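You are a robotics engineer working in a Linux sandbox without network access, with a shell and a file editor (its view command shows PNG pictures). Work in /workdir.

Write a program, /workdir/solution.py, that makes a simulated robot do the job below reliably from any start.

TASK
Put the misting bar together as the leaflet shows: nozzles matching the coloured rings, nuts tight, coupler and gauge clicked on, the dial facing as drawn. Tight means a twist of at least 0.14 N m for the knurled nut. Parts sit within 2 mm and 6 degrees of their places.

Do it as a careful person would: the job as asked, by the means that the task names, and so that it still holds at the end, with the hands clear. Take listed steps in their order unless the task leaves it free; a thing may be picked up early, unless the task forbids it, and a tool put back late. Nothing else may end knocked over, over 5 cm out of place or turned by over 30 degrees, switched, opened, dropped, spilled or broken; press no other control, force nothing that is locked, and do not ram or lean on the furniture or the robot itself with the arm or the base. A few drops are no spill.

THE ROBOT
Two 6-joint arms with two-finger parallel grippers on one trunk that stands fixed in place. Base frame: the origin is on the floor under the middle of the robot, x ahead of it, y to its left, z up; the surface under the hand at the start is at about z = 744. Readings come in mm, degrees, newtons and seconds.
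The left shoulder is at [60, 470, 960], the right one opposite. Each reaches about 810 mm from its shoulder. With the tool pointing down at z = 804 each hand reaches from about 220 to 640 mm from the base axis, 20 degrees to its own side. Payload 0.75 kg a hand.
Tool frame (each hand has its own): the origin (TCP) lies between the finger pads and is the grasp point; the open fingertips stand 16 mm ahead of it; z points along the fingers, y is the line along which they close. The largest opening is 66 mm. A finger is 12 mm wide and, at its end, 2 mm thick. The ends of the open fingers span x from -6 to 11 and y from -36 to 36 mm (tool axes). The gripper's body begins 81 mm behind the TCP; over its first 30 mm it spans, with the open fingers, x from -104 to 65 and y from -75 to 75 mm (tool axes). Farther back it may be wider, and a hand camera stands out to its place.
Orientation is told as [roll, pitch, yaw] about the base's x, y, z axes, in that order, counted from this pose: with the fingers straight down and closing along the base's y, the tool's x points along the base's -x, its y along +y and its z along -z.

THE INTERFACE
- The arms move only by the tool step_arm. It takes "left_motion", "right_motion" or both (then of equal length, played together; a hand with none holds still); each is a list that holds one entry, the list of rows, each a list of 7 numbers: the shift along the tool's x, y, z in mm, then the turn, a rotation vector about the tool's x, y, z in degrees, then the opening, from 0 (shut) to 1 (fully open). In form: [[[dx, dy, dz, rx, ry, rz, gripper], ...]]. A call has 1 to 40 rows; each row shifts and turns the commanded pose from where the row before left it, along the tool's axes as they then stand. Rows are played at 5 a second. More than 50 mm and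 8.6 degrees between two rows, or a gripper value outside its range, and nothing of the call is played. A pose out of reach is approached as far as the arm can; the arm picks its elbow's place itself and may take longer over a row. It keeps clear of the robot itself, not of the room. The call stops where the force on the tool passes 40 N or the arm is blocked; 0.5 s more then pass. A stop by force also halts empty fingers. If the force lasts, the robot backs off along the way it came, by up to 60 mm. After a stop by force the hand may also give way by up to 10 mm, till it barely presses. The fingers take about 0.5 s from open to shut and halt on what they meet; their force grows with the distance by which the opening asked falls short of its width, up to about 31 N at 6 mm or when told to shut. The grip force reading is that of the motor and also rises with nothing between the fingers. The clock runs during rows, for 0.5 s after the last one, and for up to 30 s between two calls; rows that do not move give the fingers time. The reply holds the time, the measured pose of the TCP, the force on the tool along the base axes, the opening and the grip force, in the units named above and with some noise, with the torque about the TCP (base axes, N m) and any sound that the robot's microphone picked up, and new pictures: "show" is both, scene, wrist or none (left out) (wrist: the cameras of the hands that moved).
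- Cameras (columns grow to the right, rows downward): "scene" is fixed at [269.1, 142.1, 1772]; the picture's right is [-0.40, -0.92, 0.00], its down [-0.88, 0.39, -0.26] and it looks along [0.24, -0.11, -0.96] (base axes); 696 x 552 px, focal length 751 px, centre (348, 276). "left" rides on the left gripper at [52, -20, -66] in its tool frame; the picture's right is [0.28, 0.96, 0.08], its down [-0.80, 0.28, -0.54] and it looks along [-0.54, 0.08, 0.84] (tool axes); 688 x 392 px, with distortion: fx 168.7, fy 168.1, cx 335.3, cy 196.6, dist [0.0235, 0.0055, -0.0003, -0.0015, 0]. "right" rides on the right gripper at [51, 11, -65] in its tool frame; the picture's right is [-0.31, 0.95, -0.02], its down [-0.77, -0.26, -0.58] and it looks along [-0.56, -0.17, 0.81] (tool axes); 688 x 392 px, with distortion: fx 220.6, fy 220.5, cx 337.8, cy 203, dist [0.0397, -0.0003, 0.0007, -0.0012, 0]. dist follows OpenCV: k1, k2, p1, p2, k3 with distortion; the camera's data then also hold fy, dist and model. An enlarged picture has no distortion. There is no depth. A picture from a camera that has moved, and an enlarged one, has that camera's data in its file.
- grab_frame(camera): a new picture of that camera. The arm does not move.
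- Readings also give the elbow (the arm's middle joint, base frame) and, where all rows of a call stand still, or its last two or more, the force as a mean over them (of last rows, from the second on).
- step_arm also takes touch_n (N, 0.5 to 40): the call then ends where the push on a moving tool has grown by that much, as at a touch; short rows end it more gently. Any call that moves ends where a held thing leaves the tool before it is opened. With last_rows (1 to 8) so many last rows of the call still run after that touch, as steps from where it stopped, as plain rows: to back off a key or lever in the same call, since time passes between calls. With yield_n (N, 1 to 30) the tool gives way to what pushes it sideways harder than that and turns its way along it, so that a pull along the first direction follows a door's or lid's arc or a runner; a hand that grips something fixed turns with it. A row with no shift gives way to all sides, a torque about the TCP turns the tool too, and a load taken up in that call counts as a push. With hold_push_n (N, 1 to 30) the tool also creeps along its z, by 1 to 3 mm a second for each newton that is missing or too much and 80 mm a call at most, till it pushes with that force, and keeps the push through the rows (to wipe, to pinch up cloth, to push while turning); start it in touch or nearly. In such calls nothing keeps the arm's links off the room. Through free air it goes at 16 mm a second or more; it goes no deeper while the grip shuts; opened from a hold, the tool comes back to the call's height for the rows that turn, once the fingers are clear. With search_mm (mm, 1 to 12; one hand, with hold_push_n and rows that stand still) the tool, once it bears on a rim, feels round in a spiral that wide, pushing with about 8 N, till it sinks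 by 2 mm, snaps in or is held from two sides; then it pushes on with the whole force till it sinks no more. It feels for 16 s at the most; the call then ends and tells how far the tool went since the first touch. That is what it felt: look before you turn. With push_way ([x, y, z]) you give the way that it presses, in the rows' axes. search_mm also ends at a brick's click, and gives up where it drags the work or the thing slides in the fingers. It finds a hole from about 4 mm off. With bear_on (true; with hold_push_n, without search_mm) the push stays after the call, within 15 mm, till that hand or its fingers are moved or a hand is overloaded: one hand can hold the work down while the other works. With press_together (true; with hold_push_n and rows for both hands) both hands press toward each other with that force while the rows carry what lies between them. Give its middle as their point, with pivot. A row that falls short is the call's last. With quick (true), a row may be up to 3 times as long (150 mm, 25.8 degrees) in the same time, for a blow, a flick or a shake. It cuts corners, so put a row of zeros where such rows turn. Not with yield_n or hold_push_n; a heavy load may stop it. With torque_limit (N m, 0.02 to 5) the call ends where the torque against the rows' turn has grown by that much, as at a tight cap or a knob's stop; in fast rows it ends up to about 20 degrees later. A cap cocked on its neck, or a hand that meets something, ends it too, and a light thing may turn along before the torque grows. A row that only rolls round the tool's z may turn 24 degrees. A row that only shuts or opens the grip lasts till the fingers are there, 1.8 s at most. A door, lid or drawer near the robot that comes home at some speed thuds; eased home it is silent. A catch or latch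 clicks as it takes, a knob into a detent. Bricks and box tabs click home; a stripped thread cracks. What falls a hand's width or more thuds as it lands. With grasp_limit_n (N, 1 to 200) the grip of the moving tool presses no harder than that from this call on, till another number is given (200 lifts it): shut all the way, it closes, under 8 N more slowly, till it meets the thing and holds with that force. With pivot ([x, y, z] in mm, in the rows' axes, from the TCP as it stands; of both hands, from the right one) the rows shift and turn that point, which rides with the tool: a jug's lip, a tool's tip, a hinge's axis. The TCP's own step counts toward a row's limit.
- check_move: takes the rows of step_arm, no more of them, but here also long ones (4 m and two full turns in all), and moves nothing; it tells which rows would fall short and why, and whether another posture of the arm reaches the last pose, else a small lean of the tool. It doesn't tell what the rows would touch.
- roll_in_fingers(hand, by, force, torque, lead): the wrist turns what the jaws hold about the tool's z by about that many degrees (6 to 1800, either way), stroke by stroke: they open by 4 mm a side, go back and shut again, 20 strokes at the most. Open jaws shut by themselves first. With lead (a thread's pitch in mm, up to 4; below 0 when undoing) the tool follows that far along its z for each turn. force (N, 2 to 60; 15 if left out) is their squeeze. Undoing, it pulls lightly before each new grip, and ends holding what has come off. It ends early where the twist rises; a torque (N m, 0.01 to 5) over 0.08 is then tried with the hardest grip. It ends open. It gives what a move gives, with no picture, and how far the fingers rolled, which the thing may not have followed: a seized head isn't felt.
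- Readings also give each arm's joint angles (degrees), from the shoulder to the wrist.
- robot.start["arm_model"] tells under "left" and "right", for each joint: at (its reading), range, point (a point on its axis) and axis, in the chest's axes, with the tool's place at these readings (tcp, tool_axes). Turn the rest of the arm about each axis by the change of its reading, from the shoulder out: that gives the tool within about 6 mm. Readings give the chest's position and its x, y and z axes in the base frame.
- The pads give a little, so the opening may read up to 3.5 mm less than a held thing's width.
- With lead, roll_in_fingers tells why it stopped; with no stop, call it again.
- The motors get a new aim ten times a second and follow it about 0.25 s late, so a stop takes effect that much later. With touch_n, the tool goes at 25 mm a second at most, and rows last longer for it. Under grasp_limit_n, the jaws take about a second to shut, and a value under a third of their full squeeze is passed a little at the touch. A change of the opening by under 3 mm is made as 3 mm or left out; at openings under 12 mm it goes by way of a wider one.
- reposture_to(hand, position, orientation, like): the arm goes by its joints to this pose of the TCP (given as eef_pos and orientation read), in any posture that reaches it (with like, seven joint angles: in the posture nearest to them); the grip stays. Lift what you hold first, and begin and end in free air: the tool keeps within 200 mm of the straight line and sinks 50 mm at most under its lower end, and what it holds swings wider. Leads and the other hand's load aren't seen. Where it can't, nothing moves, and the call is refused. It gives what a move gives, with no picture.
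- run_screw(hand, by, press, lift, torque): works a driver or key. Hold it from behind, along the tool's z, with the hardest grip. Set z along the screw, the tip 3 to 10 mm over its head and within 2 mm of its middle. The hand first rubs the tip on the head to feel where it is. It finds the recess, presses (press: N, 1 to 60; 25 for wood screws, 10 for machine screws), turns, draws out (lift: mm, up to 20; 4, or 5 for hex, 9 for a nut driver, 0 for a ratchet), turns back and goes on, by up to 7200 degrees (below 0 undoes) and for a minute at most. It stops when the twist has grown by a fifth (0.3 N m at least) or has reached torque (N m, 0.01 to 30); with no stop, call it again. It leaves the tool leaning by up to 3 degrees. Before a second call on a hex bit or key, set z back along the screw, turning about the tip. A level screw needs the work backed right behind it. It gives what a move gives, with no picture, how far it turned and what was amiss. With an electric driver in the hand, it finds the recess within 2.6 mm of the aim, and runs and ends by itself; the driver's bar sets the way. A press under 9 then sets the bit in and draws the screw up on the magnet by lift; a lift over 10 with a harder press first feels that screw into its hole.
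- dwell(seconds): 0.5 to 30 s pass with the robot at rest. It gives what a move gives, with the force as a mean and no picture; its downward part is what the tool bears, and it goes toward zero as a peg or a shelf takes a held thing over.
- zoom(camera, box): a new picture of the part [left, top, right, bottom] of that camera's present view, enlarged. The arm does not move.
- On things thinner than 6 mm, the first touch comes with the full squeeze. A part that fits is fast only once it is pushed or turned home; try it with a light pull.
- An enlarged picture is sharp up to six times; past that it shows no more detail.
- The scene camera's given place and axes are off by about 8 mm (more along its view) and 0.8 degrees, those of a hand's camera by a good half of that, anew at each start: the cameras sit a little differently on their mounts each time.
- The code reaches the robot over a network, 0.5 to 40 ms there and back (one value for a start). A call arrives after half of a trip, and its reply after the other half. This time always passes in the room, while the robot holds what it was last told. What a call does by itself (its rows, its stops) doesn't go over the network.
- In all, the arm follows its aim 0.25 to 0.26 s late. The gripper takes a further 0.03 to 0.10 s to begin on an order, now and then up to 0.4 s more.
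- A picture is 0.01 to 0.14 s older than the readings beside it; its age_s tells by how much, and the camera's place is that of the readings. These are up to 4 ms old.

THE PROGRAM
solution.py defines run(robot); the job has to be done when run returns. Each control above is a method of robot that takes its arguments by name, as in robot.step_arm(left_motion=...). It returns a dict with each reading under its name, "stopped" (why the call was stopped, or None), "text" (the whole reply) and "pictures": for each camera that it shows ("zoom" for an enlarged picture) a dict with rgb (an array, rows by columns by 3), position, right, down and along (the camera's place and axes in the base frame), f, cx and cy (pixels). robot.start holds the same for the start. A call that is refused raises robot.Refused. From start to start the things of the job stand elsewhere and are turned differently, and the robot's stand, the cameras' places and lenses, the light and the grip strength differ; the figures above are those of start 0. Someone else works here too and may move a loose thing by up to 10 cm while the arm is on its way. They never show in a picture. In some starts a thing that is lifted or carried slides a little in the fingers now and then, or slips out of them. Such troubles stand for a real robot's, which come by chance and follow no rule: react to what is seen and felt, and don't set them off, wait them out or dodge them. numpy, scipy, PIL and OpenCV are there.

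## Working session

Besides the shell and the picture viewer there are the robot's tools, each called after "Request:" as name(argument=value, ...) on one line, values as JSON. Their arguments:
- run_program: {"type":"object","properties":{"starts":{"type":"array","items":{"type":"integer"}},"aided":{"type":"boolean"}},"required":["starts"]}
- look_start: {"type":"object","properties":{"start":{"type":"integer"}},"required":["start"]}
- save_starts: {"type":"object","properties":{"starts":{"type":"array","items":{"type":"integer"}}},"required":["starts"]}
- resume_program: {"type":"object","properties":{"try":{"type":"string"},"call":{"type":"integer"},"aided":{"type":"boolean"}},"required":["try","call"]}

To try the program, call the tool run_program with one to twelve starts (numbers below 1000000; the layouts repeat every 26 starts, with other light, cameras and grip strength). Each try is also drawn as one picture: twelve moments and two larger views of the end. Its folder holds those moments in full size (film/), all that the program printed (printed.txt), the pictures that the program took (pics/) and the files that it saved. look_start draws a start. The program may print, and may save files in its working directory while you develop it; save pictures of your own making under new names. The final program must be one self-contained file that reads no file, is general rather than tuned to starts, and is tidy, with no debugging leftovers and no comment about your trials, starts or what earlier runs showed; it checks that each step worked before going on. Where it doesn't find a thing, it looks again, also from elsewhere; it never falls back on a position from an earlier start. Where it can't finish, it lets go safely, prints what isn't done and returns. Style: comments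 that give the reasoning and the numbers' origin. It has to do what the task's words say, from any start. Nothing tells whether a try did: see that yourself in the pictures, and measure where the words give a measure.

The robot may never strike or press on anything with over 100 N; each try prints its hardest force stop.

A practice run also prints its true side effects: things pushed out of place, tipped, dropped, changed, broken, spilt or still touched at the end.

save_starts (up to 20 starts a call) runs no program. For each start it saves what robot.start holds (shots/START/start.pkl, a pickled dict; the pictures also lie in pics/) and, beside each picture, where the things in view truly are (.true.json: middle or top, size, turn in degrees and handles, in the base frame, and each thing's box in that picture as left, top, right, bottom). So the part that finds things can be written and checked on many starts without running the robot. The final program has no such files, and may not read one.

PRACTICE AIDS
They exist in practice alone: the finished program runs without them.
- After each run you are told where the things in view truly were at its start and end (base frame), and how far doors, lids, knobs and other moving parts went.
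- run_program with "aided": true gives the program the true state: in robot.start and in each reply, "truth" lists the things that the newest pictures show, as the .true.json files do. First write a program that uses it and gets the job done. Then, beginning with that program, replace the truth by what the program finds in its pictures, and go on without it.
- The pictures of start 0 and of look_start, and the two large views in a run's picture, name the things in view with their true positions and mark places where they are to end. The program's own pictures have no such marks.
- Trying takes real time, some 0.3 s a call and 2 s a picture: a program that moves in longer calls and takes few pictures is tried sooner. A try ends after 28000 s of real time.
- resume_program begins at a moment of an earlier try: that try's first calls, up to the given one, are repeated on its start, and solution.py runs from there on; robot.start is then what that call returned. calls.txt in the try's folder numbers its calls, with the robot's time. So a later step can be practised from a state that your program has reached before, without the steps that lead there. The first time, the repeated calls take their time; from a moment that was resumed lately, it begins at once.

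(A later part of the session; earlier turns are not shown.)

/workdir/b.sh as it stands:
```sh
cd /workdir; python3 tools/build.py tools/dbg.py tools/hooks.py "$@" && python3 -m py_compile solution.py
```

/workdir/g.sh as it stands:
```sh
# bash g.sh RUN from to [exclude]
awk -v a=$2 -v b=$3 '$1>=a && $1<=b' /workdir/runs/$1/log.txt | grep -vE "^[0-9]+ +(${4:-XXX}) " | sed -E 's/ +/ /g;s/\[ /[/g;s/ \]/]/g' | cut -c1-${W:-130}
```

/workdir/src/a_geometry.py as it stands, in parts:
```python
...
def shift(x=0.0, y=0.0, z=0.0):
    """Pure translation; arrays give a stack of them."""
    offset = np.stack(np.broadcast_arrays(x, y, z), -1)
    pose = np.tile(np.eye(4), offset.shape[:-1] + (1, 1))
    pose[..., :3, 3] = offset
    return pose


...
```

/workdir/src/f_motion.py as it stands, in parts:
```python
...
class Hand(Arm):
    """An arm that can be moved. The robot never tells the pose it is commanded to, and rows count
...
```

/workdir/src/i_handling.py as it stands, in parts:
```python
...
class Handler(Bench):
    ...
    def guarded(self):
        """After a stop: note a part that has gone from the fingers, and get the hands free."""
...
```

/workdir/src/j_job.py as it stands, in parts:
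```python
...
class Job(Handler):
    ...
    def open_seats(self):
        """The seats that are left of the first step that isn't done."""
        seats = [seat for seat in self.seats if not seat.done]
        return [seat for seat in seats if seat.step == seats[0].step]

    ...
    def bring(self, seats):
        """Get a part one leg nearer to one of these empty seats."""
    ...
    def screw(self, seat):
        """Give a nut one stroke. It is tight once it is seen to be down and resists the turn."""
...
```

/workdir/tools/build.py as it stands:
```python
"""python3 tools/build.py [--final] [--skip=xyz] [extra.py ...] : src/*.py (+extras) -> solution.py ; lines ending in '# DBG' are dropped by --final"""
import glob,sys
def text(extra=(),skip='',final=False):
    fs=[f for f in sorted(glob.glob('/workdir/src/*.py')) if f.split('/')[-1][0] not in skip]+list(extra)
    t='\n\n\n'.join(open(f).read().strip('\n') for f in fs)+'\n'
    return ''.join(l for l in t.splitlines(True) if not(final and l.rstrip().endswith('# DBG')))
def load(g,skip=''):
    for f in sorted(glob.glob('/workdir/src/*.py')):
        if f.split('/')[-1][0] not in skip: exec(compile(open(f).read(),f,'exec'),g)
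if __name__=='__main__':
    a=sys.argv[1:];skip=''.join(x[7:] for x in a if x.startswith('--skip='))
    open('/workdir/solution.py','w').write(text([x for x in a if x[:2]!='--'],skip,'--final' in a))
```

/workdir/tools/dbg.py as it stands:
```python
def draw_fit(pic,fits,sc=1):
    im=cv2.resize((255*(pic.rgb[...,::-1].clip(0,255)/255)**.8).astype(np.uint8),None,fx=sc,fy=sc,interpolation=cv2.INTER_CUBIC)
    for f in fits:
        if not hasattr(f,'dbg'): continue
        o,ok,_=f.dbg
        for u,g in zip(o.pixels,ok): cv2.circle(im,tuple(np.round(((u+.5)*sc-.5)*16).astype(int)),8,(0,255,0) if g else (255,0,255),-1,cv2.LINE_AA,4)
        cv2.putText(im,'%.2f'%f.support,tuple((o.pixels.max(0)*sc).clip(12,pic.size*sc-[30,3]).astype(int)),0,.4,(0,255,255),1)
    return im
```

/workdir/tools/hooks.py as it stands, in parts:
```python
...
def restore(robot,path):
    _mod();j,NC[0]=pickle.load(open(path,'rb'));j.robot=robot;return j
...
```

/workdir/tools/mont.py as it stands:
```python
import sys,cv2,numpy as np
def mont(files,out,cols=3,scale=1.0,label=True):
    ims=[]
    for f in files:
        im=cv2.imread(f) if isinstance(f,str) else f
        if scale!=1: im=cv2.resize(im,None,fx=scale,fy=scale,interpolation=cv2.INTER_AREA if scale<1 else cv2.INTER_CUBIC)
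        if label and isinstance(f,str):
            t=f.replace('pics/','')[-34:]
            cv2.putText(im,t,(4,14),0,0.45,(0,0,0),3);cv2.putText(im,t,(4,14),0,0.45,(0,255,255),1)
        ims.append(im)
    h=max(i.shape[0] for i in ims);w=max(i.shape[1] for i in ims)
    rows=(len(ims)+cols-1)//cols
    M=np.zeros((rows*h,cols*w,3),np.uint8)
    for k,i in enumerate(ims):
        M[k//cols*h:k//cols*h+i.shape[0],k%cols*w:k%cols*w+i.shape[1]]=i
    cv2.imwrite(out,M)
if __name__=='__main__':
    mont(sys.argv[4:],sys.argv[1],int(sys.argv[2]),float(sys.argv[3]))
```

```bash
cd /workdir; python3 tools/summ.py 043 2600
```

```text
== 043_start29 strokes 0
42 landed 1 [1.7 -3.4 1.2 -0.7 -0.3 0.4] ; 61 inserted strainer -120 2.86 ; 75 DROP strainer [399.1 -133.6 798.9] ; 76 BLOCKED test drop ['advance', 'bring'] ; 85 gone strainer [430.1 -43.3 738.6] ; 168 took strainer 30.80 36.90 ; 171 gone strainer [433. -8.7 743.3] ; 193 gone gauge [408.9 -33.7 753.5] ; 255 DROP yellow nozzle [355.4 62.7 793.] ; 256 BLOCKED test drop ['advance', 'bring'] ; 332 DROP red nozzle [581.1 -298.8 813.7] ; 333 BLOCKED test drop ['advance', 'bring'] ; 391 gone nut [414.6 51.4 738.7] ; 411 gone nut [412. 51.6 738.7] ; 434 unseated strainer -120 ; 439 reseated strainer -120 ; 470 DROP nut [478.4 -227. 796.7] ; 471 BLOCKED test drop ['advance', 'bring'] ; 496 caught 12.21 ; 498 TEXT step_arm the right tool went since the first touch: [-5.7, 2.0, 2.2] ; 499 inserted nut 120 13.81 ; 502 unseated yellow nozzle 120 ; 520 gone yellow nozzle [364.5 -190.2 738.6] ; 526 took yellow nozzle 14.60 13.50 ; 600 DROP nut [351.9 41.6 792.6] ; 601 BLOCKED test drop ['advance', 'bring'] ; 610 gone nut [361.7 57.4 738.8] ; 657 BLOCKED stopped in row 2 (right hand): the force on the tool passed its limit at 40 N ['advance',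 'bring', 'insert', 'sink', 'nudge'] ; 663 slid bar 0.18 0.95 [-9.2 -7.1 0. 0. 0. -0.5] ; 664 slid nut 0.82 0.99 [0.1 0.1 -0.2 -1.1 -3.1 0.5] ; 704 caught 28.57 ; 707 inserted nut 0 12.91 ; 721 caught 12.63 ; 723 TEXT step_arm the left tool went since the first touch: [2.0, 1.0, 0.1] ; 724 inserted nut 0 12.95 ; 740 caught 9.92 ; 742 TEXT step_arm the left tool went since the first touch: [3.3, 3.6, -0.3] ; 743 inserted nut 0 9.43 ; 760 caught 9.43 ; 762 TEXT step_arm the left tool went since the first touch: [4.4, 1.3, 0.0] ; 763 inserted nut 0 9.61 ; 780 caught 9.73 ; 782 TEXT step_arm the left tool went since the first touch: [-0.1, 7.0, 0.2] ; 783 inserted nut 0 10.01 ; 797 caught 9.71 ; 800 inserted nut 0 9.78 ; 815 caught 9.58 ; 817 TEXT step_arm the left tool went since the first touch: [-2.8, 5.4, 0.0] ; 818 inserted nut 0 9.59 ; 830 caught 10.15 ; 832 TEXT step_arm the left tool went since the first touch: [-0.2, 2.4, 0.0] ; 833 inserted nut 0 10.01 ; 837 slid nut 0.24 0.97 [-4.4 0. 3.6 0.1 1.5 -0.1] ; 847 caught 9.85 ; 849 TEXT step_arm the left tool went since the first touch: [-1.6, 0.9, -0.2] ; 850 inserted nut 0 9.61 ; 866 caught 9.74 ; 868 TEXT step_arm the left tool went since the first touch: [-1.7, 0.3, -0.2] ; 869 inserted nut 0 9.85 ; 874 slid nut 0.49 0.85 [-1.9 -0. 1.2 0.4 -0.9 0.1] ; 886 caught 9.83 ; 888 TEXT step_arm the left tool went since the first touch: [3.6, -2.5, -0.7] ; 889 inserted nut 0 9.30 ; 905
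== 043_start31 strokes 0
34 gone nut [285. -114.9 738.2] ; 34 gone nut [378.6 -161.2 738.2] ; 69 DROP strainer [381.1 159.9 805.6] ; 70 BLOCKED test drop ['advance', 'bring'] ; 131 gone red nozzle [386.8 164.7 736.5] ; 131 gone strainer [386.4 138.8 736.7] ; 135 gone strainer [386.7 138.2 736.8] ; 139 gone strainer [387. 138.1 736.8] ; 143 gone strainer [386.8 138.3 736.7] ; 147 gone strainer [387. 138.3 736.7] ; 151 gone strainer [387. 138.3 736.7] ; 232 DROP yellow nozzle [511. -135.4 813.2] ; 233 BLOCKED test drop ['advance', 'bring'] ; 273 gone yellow nozzle [539.2 -126.2 736.7] ; 298 DROP green nozzle [362.5 9.8 784.7] ; 299 BLOCKED test drop ['advance', 'bring'] ; 326 gone green nozzle [413.8 6.6 746.1] ; 358 ROOM a green nozzle is out of reach 8.80 [20. 0.] ; 452 DROP nut [533.9 -251. 802.7] ; 453 BLOCKED test drop ['advance', 'bring'] ; 487 inserted nut 120 2.14 ; 515 BLOCKED stopped in row 2 (right hand): the force on the tool passed its limit at 40 N ['advance', 'bring', 'insert', 'sink', 'nudge'] ; 521 slid bar 0.00 0.99 [-10.3 -8.9 0. 0. 0. 0.4] ; 522 slid nut 0.71 0.93 [0.2 -0. -1. 0.1 -1. 0.] ; 549 DROP nut [496.5 -331.6 822.6] ; 550 BLOCKED test drop ['advance', 'bring'] ; 565 unseated red nozzle -120 ; 633 caught 12.25 ; 635 TEXT step_arm the right tool went since the first touch: [-0.7, 2.0, 0.0] ; 636 inserted nut -60 12.06 ; 648 caught 12.48 ; 650 TEXT step_arm the right tool went since the first touch: [1.0, -3.6, -0.1] ; 651 inserted nut -60 12.30 ; 669 caught 12.27 ; 671 TEXT step_arm the right tool went since the first touch: [-0.2, 3.3, -0.1] ; 672 inserted nut -60 12.09 ; 685 caught 12.04 ; 687 TEXT step_arm the right tool went since the first touch: [0.0, 4.0, -0.1] ; 688 inserted nut -60 12.04 ; 702 caught 12.20 ; 704 TEXT step_arm the right tool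 went since the first touch: [-2.4, 0.2, 0.0] ; 705 inserted nut -60 12.40 ; 721 caught 12.26 ; 723 TEXT step_arm the right tool went since the first touch: [-2.0, 5.4, 0.1] ; 724 inserted nut -60 12.24 ; 737 caught 12.23 ; 739 TEXT step_arm the right tool went since the first touch: [2.5, 1.4, 0.7] ; 740 inserted nut -60 12.26 ; 745 slid nut 0.60 0.82 [0.3 0. -0.4 -0.3 3.1 -0.] ; 755 caught 12.63 ; 757 TEXT step_arm the right tool went since the first touch: [1.1, -2.3, 0.0] ; 758 inserted nut -60 12.63 ; 774 caught 12.43 ; 776 TEXT step_arm the right tool went since the first touch: [-2.0, -3.7, 0.0] ; 777 inserted nut -60 12.51 ; 790 caught 12.52 ; 792 TEXT step_arm the right tool went since the first touch: [0.8, -4.7, 2.0] ; 793 inserted nut -60 13.05 ; 804 landed 1 [2.4 2.4 -0.8 0.2 -0.4 -0.3] ; 814 caugh
== 043_start32 strokes 0
65 DROP strainer [346.1 12.4 811.6] ; 66 BLOCKED test drop ['advance', 'bring'] ; 202 inserted yellow nozzle 120 6.05 ; 226 DROP green nozzle [432.9 -49. 778.6] ; 227 BLOCKED test drop ['advance', 'bring'] ; 285 gone green nozzle [473.5 -108. 748.6] ; 292 DROP red nozzle [434.8 -85.6 786.2] ; 293 BLOCKED test drop ['advance', 'bring'] ; 336 inserted red nozzle -120 5.82 ; 355 ROOM a green nozzle is out of reach 3.09 [17.3 -10.] ; 421 DROP nut [443.7 -258.3 794.7] ; 422 BLOCKED test drop ['advance', 'bring'] ; 479 gone nut [333.1 53.3 739.2] ; 502 DROP nut [612.8 -267.1 815.6] ; 503 BLOCKED test drop ['advance', 'bring'] ; 512 gone nut [515. -33.4 755.4] ; 531 TEXT step_arm heard: thud ; 548 unseated red nozzle -120 ; 557 ROOM a red nozzle is out of reach 14.44 [-70. 0.] ; 634 caught 12.44 ; 636 TEXT step_arm the right tool went since the first touch: [-3.4, -1.8, 0.0] ; 637 inserted nut -120 12.56 ; 651 caught 12.44 ; 653 TEXT step_arm the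 right tool went since the first touch: [-4.3, -0.3, 0.1] ; 654 inserted nut -120 12.48 ; 667 caught 12.40 ; 669 TEXT step_arm the right tool went since the first touch: [-1.4, 3.5, 0.1] ; 670 inserted nut -120 12.29 ; 673 unseated red nozzle -120 ; 716 slid nut 0.08 0.98 [1.1 0.3 6.2 -1.2 -3.4 0.1] ; 735 gone nut [282.1 24.4 739.1] ; 764 UNFINISHED no red nozzle was found
== 043_start37 strokes 0
13 gone red nozzle [565.5 -303.4 734.3] ; 65 DROP strainer [376. 28. 779.] ; 66 BLOCKED test drop ['advance', 'bring'] ; 126 gone strainer [399.9 12.9 735.8] ; 188 inserted strainer -60 2.06 ; 295 UNFINISHED no strainer was found
```

```bash
cd /workdir && W=125 bash g.sh 043_start31 496 515 XX | grep -v " land right"; echo; W=125 bash g.sh 043_start29 636 657 XX | grep -v " land right"; echo;  W=125 bash g.sh 043_start32 190 202 land; grep -A4 "inserted strainer 120" runs/043_start32/log.txt | grep seated
```

```text
496 landed 0 [3.3 1. 0.8 0.1 -0.7 -0.3]
500 landed 1 [0.2 0.9 0.3 -0.1 0.4 0.1]
501 took nut 30.80 31.60
504 see right bar0.99/317 lea1.00/85 rac0.92/284 gau0.95/149 nut0.89/40
505 see right nut0.96/67
508 landed 0 [-0.4 -0.3 -1. -0.1 -0.3 0.2]
509 sink [-0. -0.1 30.2 0. 0.3 -0.2] [-0.2 1.5 2.2] [2.3 1.6 1.6]
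510 sink [-0. -0.2 23.5 0. 0.3 -0.3] [-0.2 1.6 4.4] [1.8 3. 1.8]
511 sink [-0.3 -0.6 19.4 0. 0.3 -0.3] [0.1 2.1 4.] [2.4 2.3 2.3]
512 sink [0.1 0.5 16.8 0.1 0.2 -0.2] [-0.1 1.4 2.1] [2.8 1.6 2.5]
513 sink [-1. -0.4 11.7 0.1 0.2 -0.3] [0.9 2.1 2.6] [2.1 2.7 2.5]
514 sink [-0.8 -0.4 7. 0. 0.3 -0.3] [1.3 2.2 3.] [1.5 1.1 2.9]
515 TEXT step_arm stopped in row 2 (right hand): the force on the tool passed its limit at 40 N (the readings are from after 
515 BLOCKED stopped in row 2 (right hand): the force on the tool passed its limit at 40 N (the readings are from after the st

639 see right bar1.00/70 nut0.97/120
642 landed 0 [0.8 1. 0.4 -0.1 -1.2 -0.1]
643 took nut 30.20 31.60
646 see right bar0.97/155 lea0.77/330 rac0.90/248 nut0.81/118
647 see right nut0.97/63
649 landed 0 [0.1 0.6 0.6 0.6 -0.5 -0.5]
650 sink [0.8 0. 32.1 -0.2 0.1 0.5] [1.3 0.6 3.8] [3.2 2.5 2.3]
651 sink [0.8 0. 25.9 -0.3 0.2 0.5] [0.1 1.4 5.6] [-0.4 -0.5 2.5]
652 sink [1.2 0.1 23.9 -0.1 0.1 0.3] [-1. 1.5 3.] [2.2 2.4 2.6]
653 sink [-0.7 -1.4 17.6 -0.3 0.2 0.3] [0.1 2.9 4.9] [2.9 2.9 3.]
654 sink [-1.3 -1.9 11.1 -0.5 0.5 0.3] [1.1 4.2 6.9] [-2.7 -3.7 1.2]
655 sink [-0.9 -1.2 6.9 -0.4 0.5 0.3] [1.2 4.4 6.6] [-2.5 -2.2 1.9]
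656 sink [-0.7 -0.6 2.9 -0.4 0.5 0.3] [1.5 4.5 6.] [-1.8 -2.8 1.3]
657 TEXT step_arm stopped in row 2 (right hand): the force on the tool passed its limit at 40 N (the readings are from after 
657 BLOCKED stopped in row 2 (right hand): the force on the tool passed its limit at 40 N (the readings are from after the st

192 landed 0 [-0.1 -0.4 -0.6 0.2 -0. 0.1]
193 took yellow nozzle 12.20 13.50
196 see right bar0.98/327 red1.00/69 nut1.00/141 nut1.00/97
197 see right yel0.93/44
199 landed 0 [0.6 1.2 -1.2 0.6 -0.5 0.]
200 sink [0. -0.6 8.8 -0.6 0.6 -0.] [3.4 3.6 5.] [-5.9 -4. 0.8]
201 sink [2. 0.8 6.3 -0.2 0.1 -0.] [1.4 2.7 3.1] [-1.1 -1.3 2.]
202 sink [2.9 1.2 6. -0.1 -0.2 -0.] [-0.7 1.8 -1.1] [1.7 2.1 14.5]
202 inserted yellow nozzle 120 6.05
55 seated True [ 0.1 -0.4  0.5  0.6  0.6  0. ]
```

```bash
cd /workdir && grep -E "BLOCKED.*force" runs/03[3-9]*/log.txt runs/04*/log.txt | sed -E 's/stopped in row.*measured one//' | cut -c1-150; grep -E "^ *(515|514|657)\b" runs/043_start31/calls.txt runs/043_start29/calls.txt | cut -c1-300; grep -E "LEG" runs/043_start31/log.txt | awk '$1>485 && $1<530'; grep -E "LEG" runs/043_start29/log.txt | awk '$1>630 && $1<665'; W=125 bash g.sh 043_start31 516 540 "land|see"; rm -f v/a.png; python3 tools/mont.py v/a.png 2 0.8 runs/043_start31/d0{505,521}.jpg runs/043_start29/d0{647,663}.jpg
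```

```text
runs/035_start2/log.txt:438 BLOCKED  ['click_on', 'press']
runs/043_start29/log.txt:657 BLOCKED  ['advance', 'bring', 'insert', 'sink', 'nudge']
runs/043_start31/log.txt:515 BLOCKED  ['advance', 'bring', 'insert', 'sink', 'nudge']
runs/043_start31/calls.txt:514 934.3 s step_arm
runs/043_start31/calls.txt:515 935.5 s step_arm
runs/043_start31/calls.txt:657 1221.6 s step_arm
runs/043_start29/calls.txt:514 938.8 s step_arm
runs/043_start29/calls.txt:515 939.8 s step_arm
runs/043_start29/calls.txt:657 1168.1 s step_arm
491 LEG nut [ 423.1 -372.4] right cost 0.0 to 0 lean [5. 5.]
519 LEG nut [462.2 -77.8] right cost 0.0 to 0 lean [90.  5.]
635 LEG nut [ 315.9 -357.3] right cost 0.5 to 60 lean [20. 20.]
661 LEG nut [468.3 -31.3] right cost 0.2 to 60 lean [90. 20.]
519 LEG nut [462.2 -77.8] right cost 0.0 to 0 lean [90. 5.]
521 slid bar 0.00 0.99 [-10.3 -8.9 0. 0. 0. 0.4]
522 slid nut 0.71 0.93 [0.2 -0. -1. 0.1 -1. 0.]
523 landed 0 [-4.9 -4.5 11.9 1.3 -1.3 0.2]
527 landed 1 [1.3 0.4 -0.5 -0.1 0. -0.1]
528 sink [-0.5 0.6 31.2 0.2 -0.1 0.1] [3.7 2.8 5.2] [-3.8 -3.9 1.8]
529 sink [0.9 1.6 27.8 0.5 -0.4 0.] [2.8 1.2 4.1] [-0.3 -0.7 1.9]
530 sink [1.4 1.5 24.9 0.6 -0.6 0.] [1.9 0.3 2.5] [1.8 2.4 2.9]
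531 sink [0.5 0. 20.7 0.6 -0.6 0.] [2.1 1.2 2.2] [1.1 1.8 3.5]
532 sink [0.2 -0.2 14.9 0.5 -0.5 0.] [2.1 1.4 3.5] [-0.7 -0.7 2.6]
533 sink [1. 0.6 12.2 0.5 -0.7 -0.] [1.2 0.7 1.7] [1.1 1.5 2.6]
534 sink [0.3 -0.4 7.3 0.5 -0.7 -0.] [1.3 1.4 2.1] [2. 2.9 2.4]
535 sink [0.2 -0.5 2.9 0.5 -0.7 -0.] [0.8 2.1 2.] [2.5 1.6 2.4]
536 sink [-0.2 -0.1 0.5 0.6 -0.6 -0.1] [1. 2.1 0.5] [-0.6 -2.9 6.6]
536 inserted nut 0 0.48
540 seated True [0.1 -0.1 -0.1 -0.5 -0.1 0.]
540 LEG nut [538.6 -444.9] right cost 0.5 to -120 lean [20. 20.]
```

View /workdir/v/a.png

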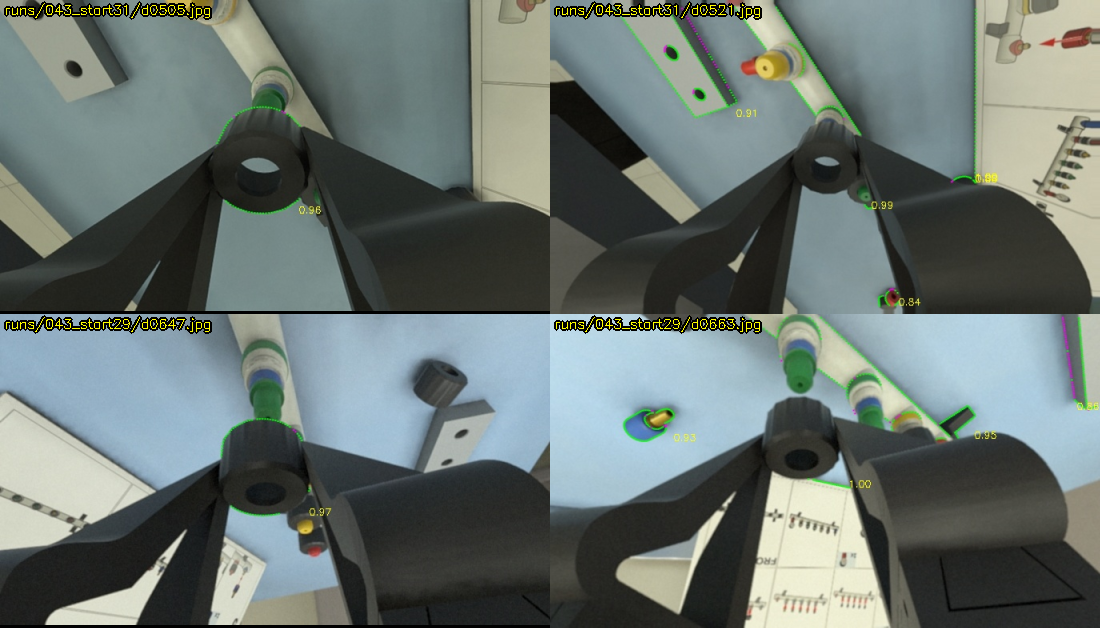

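```bash
cd /workdir && cat > solution.py <<'EOF'
def run(robot):
    def show(r): print([r['right_'+k] for k in('eef_pos','orientation','wrist_force','torque','gripper_width')],r['stopped'])
    show(robot.start);print([l for l in robot.start['text'].split('\n') if not l.startswith(('left','right','chest'))])
    show(robot.dwell(seconds=1))
EOF
```

```text
(no output)
```

Request:
resume_program(try="043_start31", call=515)

```text
start 31: the program ran to its end; ended at 937 s after 1 calls; force stops 1, the hardest at 40 N; side effects: mb nut3 is still touched; picture: runs/044_start31/film.png
truly, at the start (base frame, mm): misting bar middle [461.0, -73.0, 770.0], turned -76.0 degrees; strainer middle [262.0, -420.0, 756.0], turned 51.0 degrees; red nozzle middle [385.0, 166.0, 747.0], turned -58.0 degrees; strainer middle [340.0, 318.0, 756.0], turned -128.0 degrees; yellow nozzle middle [563.0, -168.0, 747.0], turned -11.0 degrees; strainer middle [344.0, 266.0, 756.0], turned 20.0 degrees; green nozzle middle [621.0, -358.0, 747.0], turned -124.0 degrees; strainer middle [302.0, -260.0, 756.0], turned 51.0 degrees; green nozzle middle [259.0, 130.0, 747.0], turned 161.0 degrees; strainer middle [549.0, -134.0, 756.0], turned -81.0 degrees; yellow nozzle middle [352.0, -245.0, 747.0], turned -155.0 degrees; knurled nut middle [537.0, -442.0, 748.0], turned -165.0 degrees; knurled nut middle [562.0, -307.0, 748.0], turned 147.0 degrees; knurled nut middle [377.0, -160.0, 748.0], turned 128.0 degrees; knurled nut middle [422.0, -370.0, 748.0], turned 63.0 degrees; knurled nut middle [283.0, -113.0, 748.0], turned -71.0 degrees
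truly, at the end (base frame, mm): misting bar middle [464.0, -72.0, 770.0], turned -76.0 degrees; red nozzle middle [392.0, -13.0, 745.0], turned 66.0 degrees; strainer middle [434.0, 44.0, 798.0], turned 119.0 degrees; yellow nozzle middle [449.0, -15.0, 820.0], turned 97.0 degrees; strainer middle [449.0, -15.0, 798.0], turned -165.0 degrees; green nozzle middle [478.0, -130.0, 820.0], turned 119.0 degrees; green nozzle middle [464.0, -73.0, 820.0], turned 102.0 degrees; yellow nozzle middle [493.0, -189.0, 820.0], turned 128.0 degrees; knurled nut middle [537.0, -442.0, 748.0], turned -165.0 degrees; knurled nut middle [592.0, -243.0, 748.0], turned 51.0 degrees; knurled nut middle [479.0, -130.0, 812.0], turned 61.0 degrees; knurled nut middle [464.0, -72.0, 812.0], turned -50.0 degrees; knurled nut middle [494.0, -189.0, 812.0], turned -122.0 degrees; hose coupler middle [603.0, -418.0, 751.0], turned 12.0 degrees; pressure gauge middle [427.0, -552.0, 750.0], turned -27.0 degrees; strainer holder middle [332.0, 62.0, 748.0], turned -92.0 degrees
[[463.1, -74.1, 818.8], [1.0, 4.7, -93.7], [1.9, 0.7, 0.4], [-0.05, 0.05, 0.01], 30.0] stopped in row 2 (right hand): the force on the tool passed its limit at 40 N (the readings are from after the stop); the commanded pose is now the measured one
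['time_s: 935.5', 'stops so far: 1, the hardest at 40 N', 'stopped in row 2 (right hand): the force on the tool passed its limit at 40 N (the readings are from after the stop); the commanded pose is now the measured one']
[[463.1, -74.1, 818.8], [1.0, 4.7, -93.7], [2.0, 1.9, 0.4], [-0.03, 0.05, -0.01], 30.0] None
```

Request:
resume_program(try="043_start31", call=514)

```text
start 31: the program ran to its end; ended at 936 s after 1 calls; force stops 0; side effects: mb nut3 is still touched; picture: runs/045_start31/film.png
truly, at the start (base frame, mm): misting bar middle [461.0, -73.0, 770.0], turned -76.0 degrees; strainer middle [262.0, -420.0, 756.0], turned 51.0 degrees; red nozzle middle [385.0, 166.0, 747.0], turned -58.0 degrees; strainer middle [340.0, 318.0, 756.0], turned -128.0 degrees; yellow nozzle middle [563.0, -168.0, 747.0], turned -11.0 degrees; strainer middle [344.0, 266.0, 756.0], turned 20.0 degrees; green nozzle middle [621.0, -358.0, 747.0], turned -124.0 degrees; strainer middle [302.0, -260.0, 756.0], turned 51.0 degrees; green nozzle middle [259.0, 130.0, 747.0], turned 161.0 degrees; strainer middle [549.0, -134.0, 756.0], turned -81.0 degrees; yellow nozzle middle [352.0, -245.0, 747.0], turned -155.0 degrees; knurled nut middle [537.0, -442.0, 748.0], turned -165.0 degrees; knurled nut middle [562.0, -307.0, 748.0], turned 147.0 degrees; knurled nut middle [377.0, -160.0, 748.0], turned 128.0 degrees; knurled nut middle [422.0, -370.0, 748.0], turned 63.0 degrees; knurled nut middle [283.0, -113.0, 748.0], turned -71.0 degrees
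truly, at the end (base frame, mm): misting bar middle [466.0, -71.0, 770.0], turned -76.0 degrees; red nozzle middle [436.0, 46.0, 820.0], turned -120.0 degrees; strainer middle [436.0, 46.0, 798.0], turned 117.0 degrees; yellow nozzle middle [450.0, -13.0, 820.0], turned 97.0 degrees; strainer middle [450.0, -13.0, 798.0], turned -165.0 degrees; green nozzle middle [481.0, -129.0, 820.0], turned 116.0 degrees; green nozzle middle [465.0, -72.0, 820.0], turned 141.0 degrees; yellow nozzle middle [496.0, -187.0, 820.0], turned 124.0 degrees; knurled nut middle [537.0, -442.0, 748.0], turned -165.0 degrees; knurled nut middle [592.0, -243.0, 748.0], turned 51.0 degrees; knurled nut middle [481.0, -129.0, 812.0], turned 61.0 degrees; knurled nut middle [464.0, -72.0, 818.0], turned -33.0 degrees; knurled nut middle [496.0, -187.0, 812.0], turned -122.0 degrees; hose coupler middle [603.0, -418.0, 751.0], turned 12.0 degrees; pressure gauge middle [427.0, -552.0, 750.0], turned -27.0 degrees; strainer holder middle [332.0, 62.0, 748.0], turned -92.0 degrees
[[463.7, -73.7, 826.9], [1.3, 5.0, -93.6], [1.5, 0.8, 2.7], [-0.15, 0.14, 0.0], 30.8] None
['time_s: 934.3']
[[463.5, -73.8, 825.4], [1.2, 4.9, -93.6], [0.3, -0.7, 1.9], [-0.13, 0.13, 0.02], 30.8] None
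```

```bash
cd /workdir && cat > solution.py <<'EOF'
def run(robot):
    for k in range(12):
        r=robot.step_arm(right_motion=[[[0,0,0.8,0,0,0,0]]])
        print([r['right_'+k] for k in('eef_pos','wrist_force','torque','gripper_width')],(r['stopped'] or '')[:70])
        if r['stopped']: break
EOF
```

```text
(no output)
```

Request:
resume_program(try="043_start31", call=514)

```text
start 31: the program ran to its end; ended at 943 s after 12 calls; force stops 0; side effects: mb nut3 is still touched; picture: runs/046_start31/film.png
truly, at the start (base frame, mm): misting bar middle [461.0, -73.0, 770.0], turned -76.0 degrees; strainer middle [262.0, -420.0, 756.0], turned 51.0 degrees; red nozzle middle [385.0, 166.0, 747.0], turned -58.0 degrees; strainer middle [340.0, 318.0, 756.0], turned -128.0 degrees; yellow nozzle middle [563.0, -168.0, 747.0], turned -11.0 degrees; strainer middle [344.0, 266.0, 756.0], turned 20.0 degrees; green nozzle middle [621.0, -358.0, 747.0], turned -124.0 degrees; strainer middle [302.0, -260.0, 756.0], turned 51.0 degrees; green nozzle middle [259.0, 130.0, 747.0], turned 161.0 degrees; strainer middle [549.0, -134.0, 756.0], turned -81.0 degrees; yellow nozzle middle [352.0, -245.0, 747.0], turned -155.0 degrees; knurled nut middle [537.0, -442.0, 748.0], turned -165.0 degrees; knurled nut middle [562.0, -307.0, 748.0], turned 147.0 degrees; knurled nut middle [377.0, -160.0, 748.0], turned 128.0 degrees; knurled nut middle [422.0, -370.0, 748.0], turned 63.0 degrees; knurled nut middle [283.0, -113.0, 748.0], turned -71.0 degrees
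truly, at the end (base frame, mm): misting bar middle [464.0, -72.0, 770.0], turned -76.0 degrees; red nozzle middle [434.0, 43.0, 820.0], turned -115.0 degrees; strainer middle [434.0, 43.0, 798.0], turned 122.0 degrees; yellow nozzle middle [450.0, -13.0, 820.0], turned 97.0 degrees; strainer middle [450.0, -13.0, 798.0], turned -165.0 degrees; green nozzle middle [479.0, -131.0, 820.0], turned 116.0 degrees; green nozzle middle [465.0, -72.0, 820.0], turned 142.0 degrees; knurled nut middle [537.0, -442.0, 748.0], turned -165.0 degrees; knurled nut middle [592.0, -243.0, 748.0], turned 51.0 degrees; knurled nut middle [479.0, -130.0, 812.0], turned 61.0 degrees; knurled nut middle [464.0, -72.0, 812.0], turned -33.0 degrees; knurled nut middle [494.0, -189.0, 812.0], turned -122.0 degrees; hose coupler middle [603.0, -418.0, 751.0], turned 12.0 degrees; pressure gauge middle [427.0, -552.0, 750.0], turned -27.0 degrees; strainer holder middle [332.0, 62.0, 748.0], turned -92.0 degrees; leaflet middle [701.0, -122.0, 870.0], turned -89.0 degrees
[[463.6, -73.8, 825.2], [1.8, 2.6, 2.2], [-0.12, 0.14, 0.0], 30.8] 
[[463.7, -73.8, 824.6], [0.6, 0.1, 3.0], [-0.17, 0.13, 0.0], 30.8] 
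[[463.4, -74.2, 821.7], [-3.6, -2.6, 1.3], [-0.1, 0.15, 0.01], 30.8] 
[[463.2, -74.3, 820.8], [-5.0, -3.5, 1.9], [-0.11, 0.11, -0.02], 30.8] 
[[463.4, -74.1, 820.1], [-1.1, -2.7, 2.3], [-0.16, 0.37, 0.01], 30.8] 
[[463.4, -74.1, 820.1], [-2.9, -3.5, 2.6], [-0.18, 0.36, 0.02], 30.8] 
[[463.4, -74.1, 820.0], [-2.7, -3.8, 3.3], [-0.1, 0.32, -0.01], 30.8] 
[[463.5, -74.1, 820.0], [-2.5, -5.0, 3.0], [-0.19, 0.43, 0.03], 30.8] 
[[463.7, -74.0, 819.9], [-3.0, -3.8, 4.1], [-0.23, 0.41, 0.03], 30.8] 
[[463.7, -74.0, 819.8], [1.3, -0.7, 5.5], [-0.24, 0.48, 0.0], 30.8] 
[[463.7, -74.0, 819.8], [-4.0, -6.2, 7.2], [-0.18, 0.43, -0.01], 30.8] 
[[463.7, -74.0, 819.8], [-5.3, -6.7, 7.3], [-0.22, 0.39, 0.03], 30.8]
```

```bash
cd /workdir && cat > exp/x11.py <<'EOF'
def run(robot):
    j=restore(robot,'/workdir/runs/040_start26/p20.pkl');j.refuted=[]
    _s=Hand.sink
    def sink(self,goal,push=5): return _s(self,shift(z=5)@goal)
    Hand.sink=sink
    for k in range(5):
        E=[s for s in j.open_seats() if not s.part]
        with j.guarded(): j.bring(E)
    for s in j.seats[10:15]:
        for k in range(2):
            with j.guarded(): j.screw(s)
EOF
bash b.sh exp/x11.py
```

```text
(no output)
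```

Request:
resume_program(try="040_start26", call=264)

```text
start 26: the program crashed; ended at 651 s after 103 calls; force stops 0; side effects: none; picture: runs/047_start26/film.png
truly, at the start (base frame, mm): misting bar middle [484.0, -5.0, 767.0], turned -95.0 degrees; strainer middle [353.0, 374.0, 753.0], turned -83.0 degrees; red nozzle middle [325.0, 15.0, 744.0], turned 150.0 degrees; strainer middle [533.0, 295.0, 753.0], turned 46.0 degrees; yellow nozzle middle [533.0, -284.0, 744.0], turned -91.0 degrees; strainer middle [560.0, 11.0, 753.0], turned 168.0 degrees; green nozzle middle [280.0, 203.0, 744.0], turned 146.0 degrees; strainer middle [268.0, 79.0, 753.0], turned -40.0 degrees; green nozzle middle [552.0, -132.0, 744.0], turned -84.0 degrees; strainer middle [367.0, -26.0, 753.0], turned 142.0 degrees; yellow nozzle middle [267.0, 7.0, 744.0], turned -11.0 degrees; knurled nut middle [259.0, -120.0, 745.0], turned 142.0 degrees; knurled nut middle [352.0, -149.0, 745.0], turned 23.0 degrees; knurled nut middle [393.0, -357.0, 745.0], turned -175.0 degrees; knurled nut middle [315.0, -297.0, 745.0], turned -49.0 degrees; knurled nut middle [431.0, 240.0, 745.0], turned 136.0 degrees
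truly, at the end (base frame, mm): misting bar middle [483.0, -6.0, 767.0], turned -95.0 degrees; red nozzle middle [494.0, 114.0, 817.0], turned 93.0 degrees; strainer middle [489.0, 54.0, 795.0], turned -59.0 degrees; yellow nozzle middle [472.0, -125.0, 817.0], turned 173.0 degrees; strainer middle [484.0, -6.0, 795.0], turned 151.0 degrees; green nozzle middle [484.0, -7.0, 817.0], turned -109.0 degrees; green nozzle middle [478.0, -65.0, 817.0], turned -150.0 degrees; yellow nozzle middle [489.0, 54.0, 817.0], turned 124.0 degrees; knurled nut middle [259.0, -120.0, 745.0], turned 142.0 degrees; knurled nut middle [478.0, -65.0, 809.0], turned 68.0 degrees; knurled nut middle [472.0, -125.0, 809.0], turned 97.0 degrees; knurled nut middle [315.0, -297.0, 745.0], turned -49.0 degrees; knurled nut middle [494.0, 114.0, 806.0], turned 137.0 degrees; hose coupler middle [601.0, 137.0, 748.0], turned 60.0 degrees; pressure gauge middle [556.0, -207.0, 747.0], turned 36.0 degrees; strainer holder middle [354.0, 162.0, 745.0], turned -94.0 degrees
Traceback (most recent call last):
  File "solution.py", line 1987, in run
    with j.guarded(): j.screw(s)
                      ~~~~~~~^^^
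  File "solution.py", line 1836, in screw
    if strokes() > 20:
       ~~~~~~~^^
  File "solution.py", line 1833, in strokes
    stroke = best_stroke(self.hands, nut.pose(), self.terrain(*self.stack(seat)))[1]
                                     ^^^^^^^^
AttributeError: 'NoneType' object has no attribute 'pose'
```

```bash
cd /workdir; d=$(ls runs | tail -1); echo $d; grep -E "TEXT|inserted|caught|BLOCK|seated|stroke" runs/$d/log.txt | sed -E 's/ +/ /g' | cut -c1-150; for r in 29:600:700 31:549:633 32:502:634; do IFS=: read s a b <<< $r; awk -v a=$a -v b=$b '$1>a && $1<b && ($2=="took"||$2=="LEG") && $3=="nut"' runs/043_start$s/log.txt | cut -c1-60; done
```

```text
047_start26
285 inserted nut 120 -0.65
289 seated True [ 0.1 -0.1 -0.3 -0.2 0.2 0. ]
310 inserted nut -120 -1.95
314 seated True [ 0.1 0.2 -0.6 0.2 0. 0. ]
339 inserted nut 60 -0.50
343 seated True [-0.3 0.1 -0.6 -0.1 0.2 0. ]
350 stroke -120 left 335 nut 63.23 bar [485.6 -5.2] -95.21
362 stroke -120 left 335 nut 61.37 bar [485.3 -4.9] -95.08
608 LEG nut [361.7  57.4] left cost 0.1 to -60 lean [10. 10.
610 LEG nut [415.   51.4] left cost 0.1 to -60 lean [10. 10.
616 took nut 30.80 31.60
635 LEG nut [ 315.9 -357.3] right cost 0.5 to 60 lean [20. 2
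643 took nut 30.20 31.60
661 LEG nut [468.3 -31.3] right cost 0.2 to 60 lean [90. 20.
684 LEG nut [354.5  45.8] left cost 3.0 to 0 lean [35. 55.]
692 took nut 30.80 31.60
601 LEG nut [ 593.7 -245.7] right cost 0.8 to -60 lean [10. 
613 took nut 30.80 31.60
510 LEG nut [ 593.5 -276.7] right cost 1.6 to -60 lean [35. 
516 took nut 30.20 31.60
614 LEG nut [ 437.8 -271.8] right cost 2.0 to -120 lean [40.
621 took nut 30.20 31.60
```

```bash
cd /workdir && wc -l src/*.py && cat b.sh g.sh
```

```text
   93 src/a_geometry.py
  116 src/b_shapes.py
   91 src/c_belief.py
  286 src/d_vision.py
  116 src/e_arm.py
  184 src/f_motion.py
  224 src/g_bench.py
  202 src/h_plan.py
  196 src/i_handling.py
  414 src/j_job.py
 1922 total
cd /workdir; python3 tools/build.py tools/dbg.py tools/hooks.py "$@" && python3 -m py_compile solution.py
# bash g.sh RUN from to [exclude]
awk -v a=$2 -v b=$3 '$1>=a && $1<=b' /workdir/runs/$1/log.txt | grep -vE "^[0-9]+ +(${4:-XXX}) " | sed -E 's/ +/ /g;s/\[ /[/g;s/ \]/]/g' | cut -c1-${W:-130}
```

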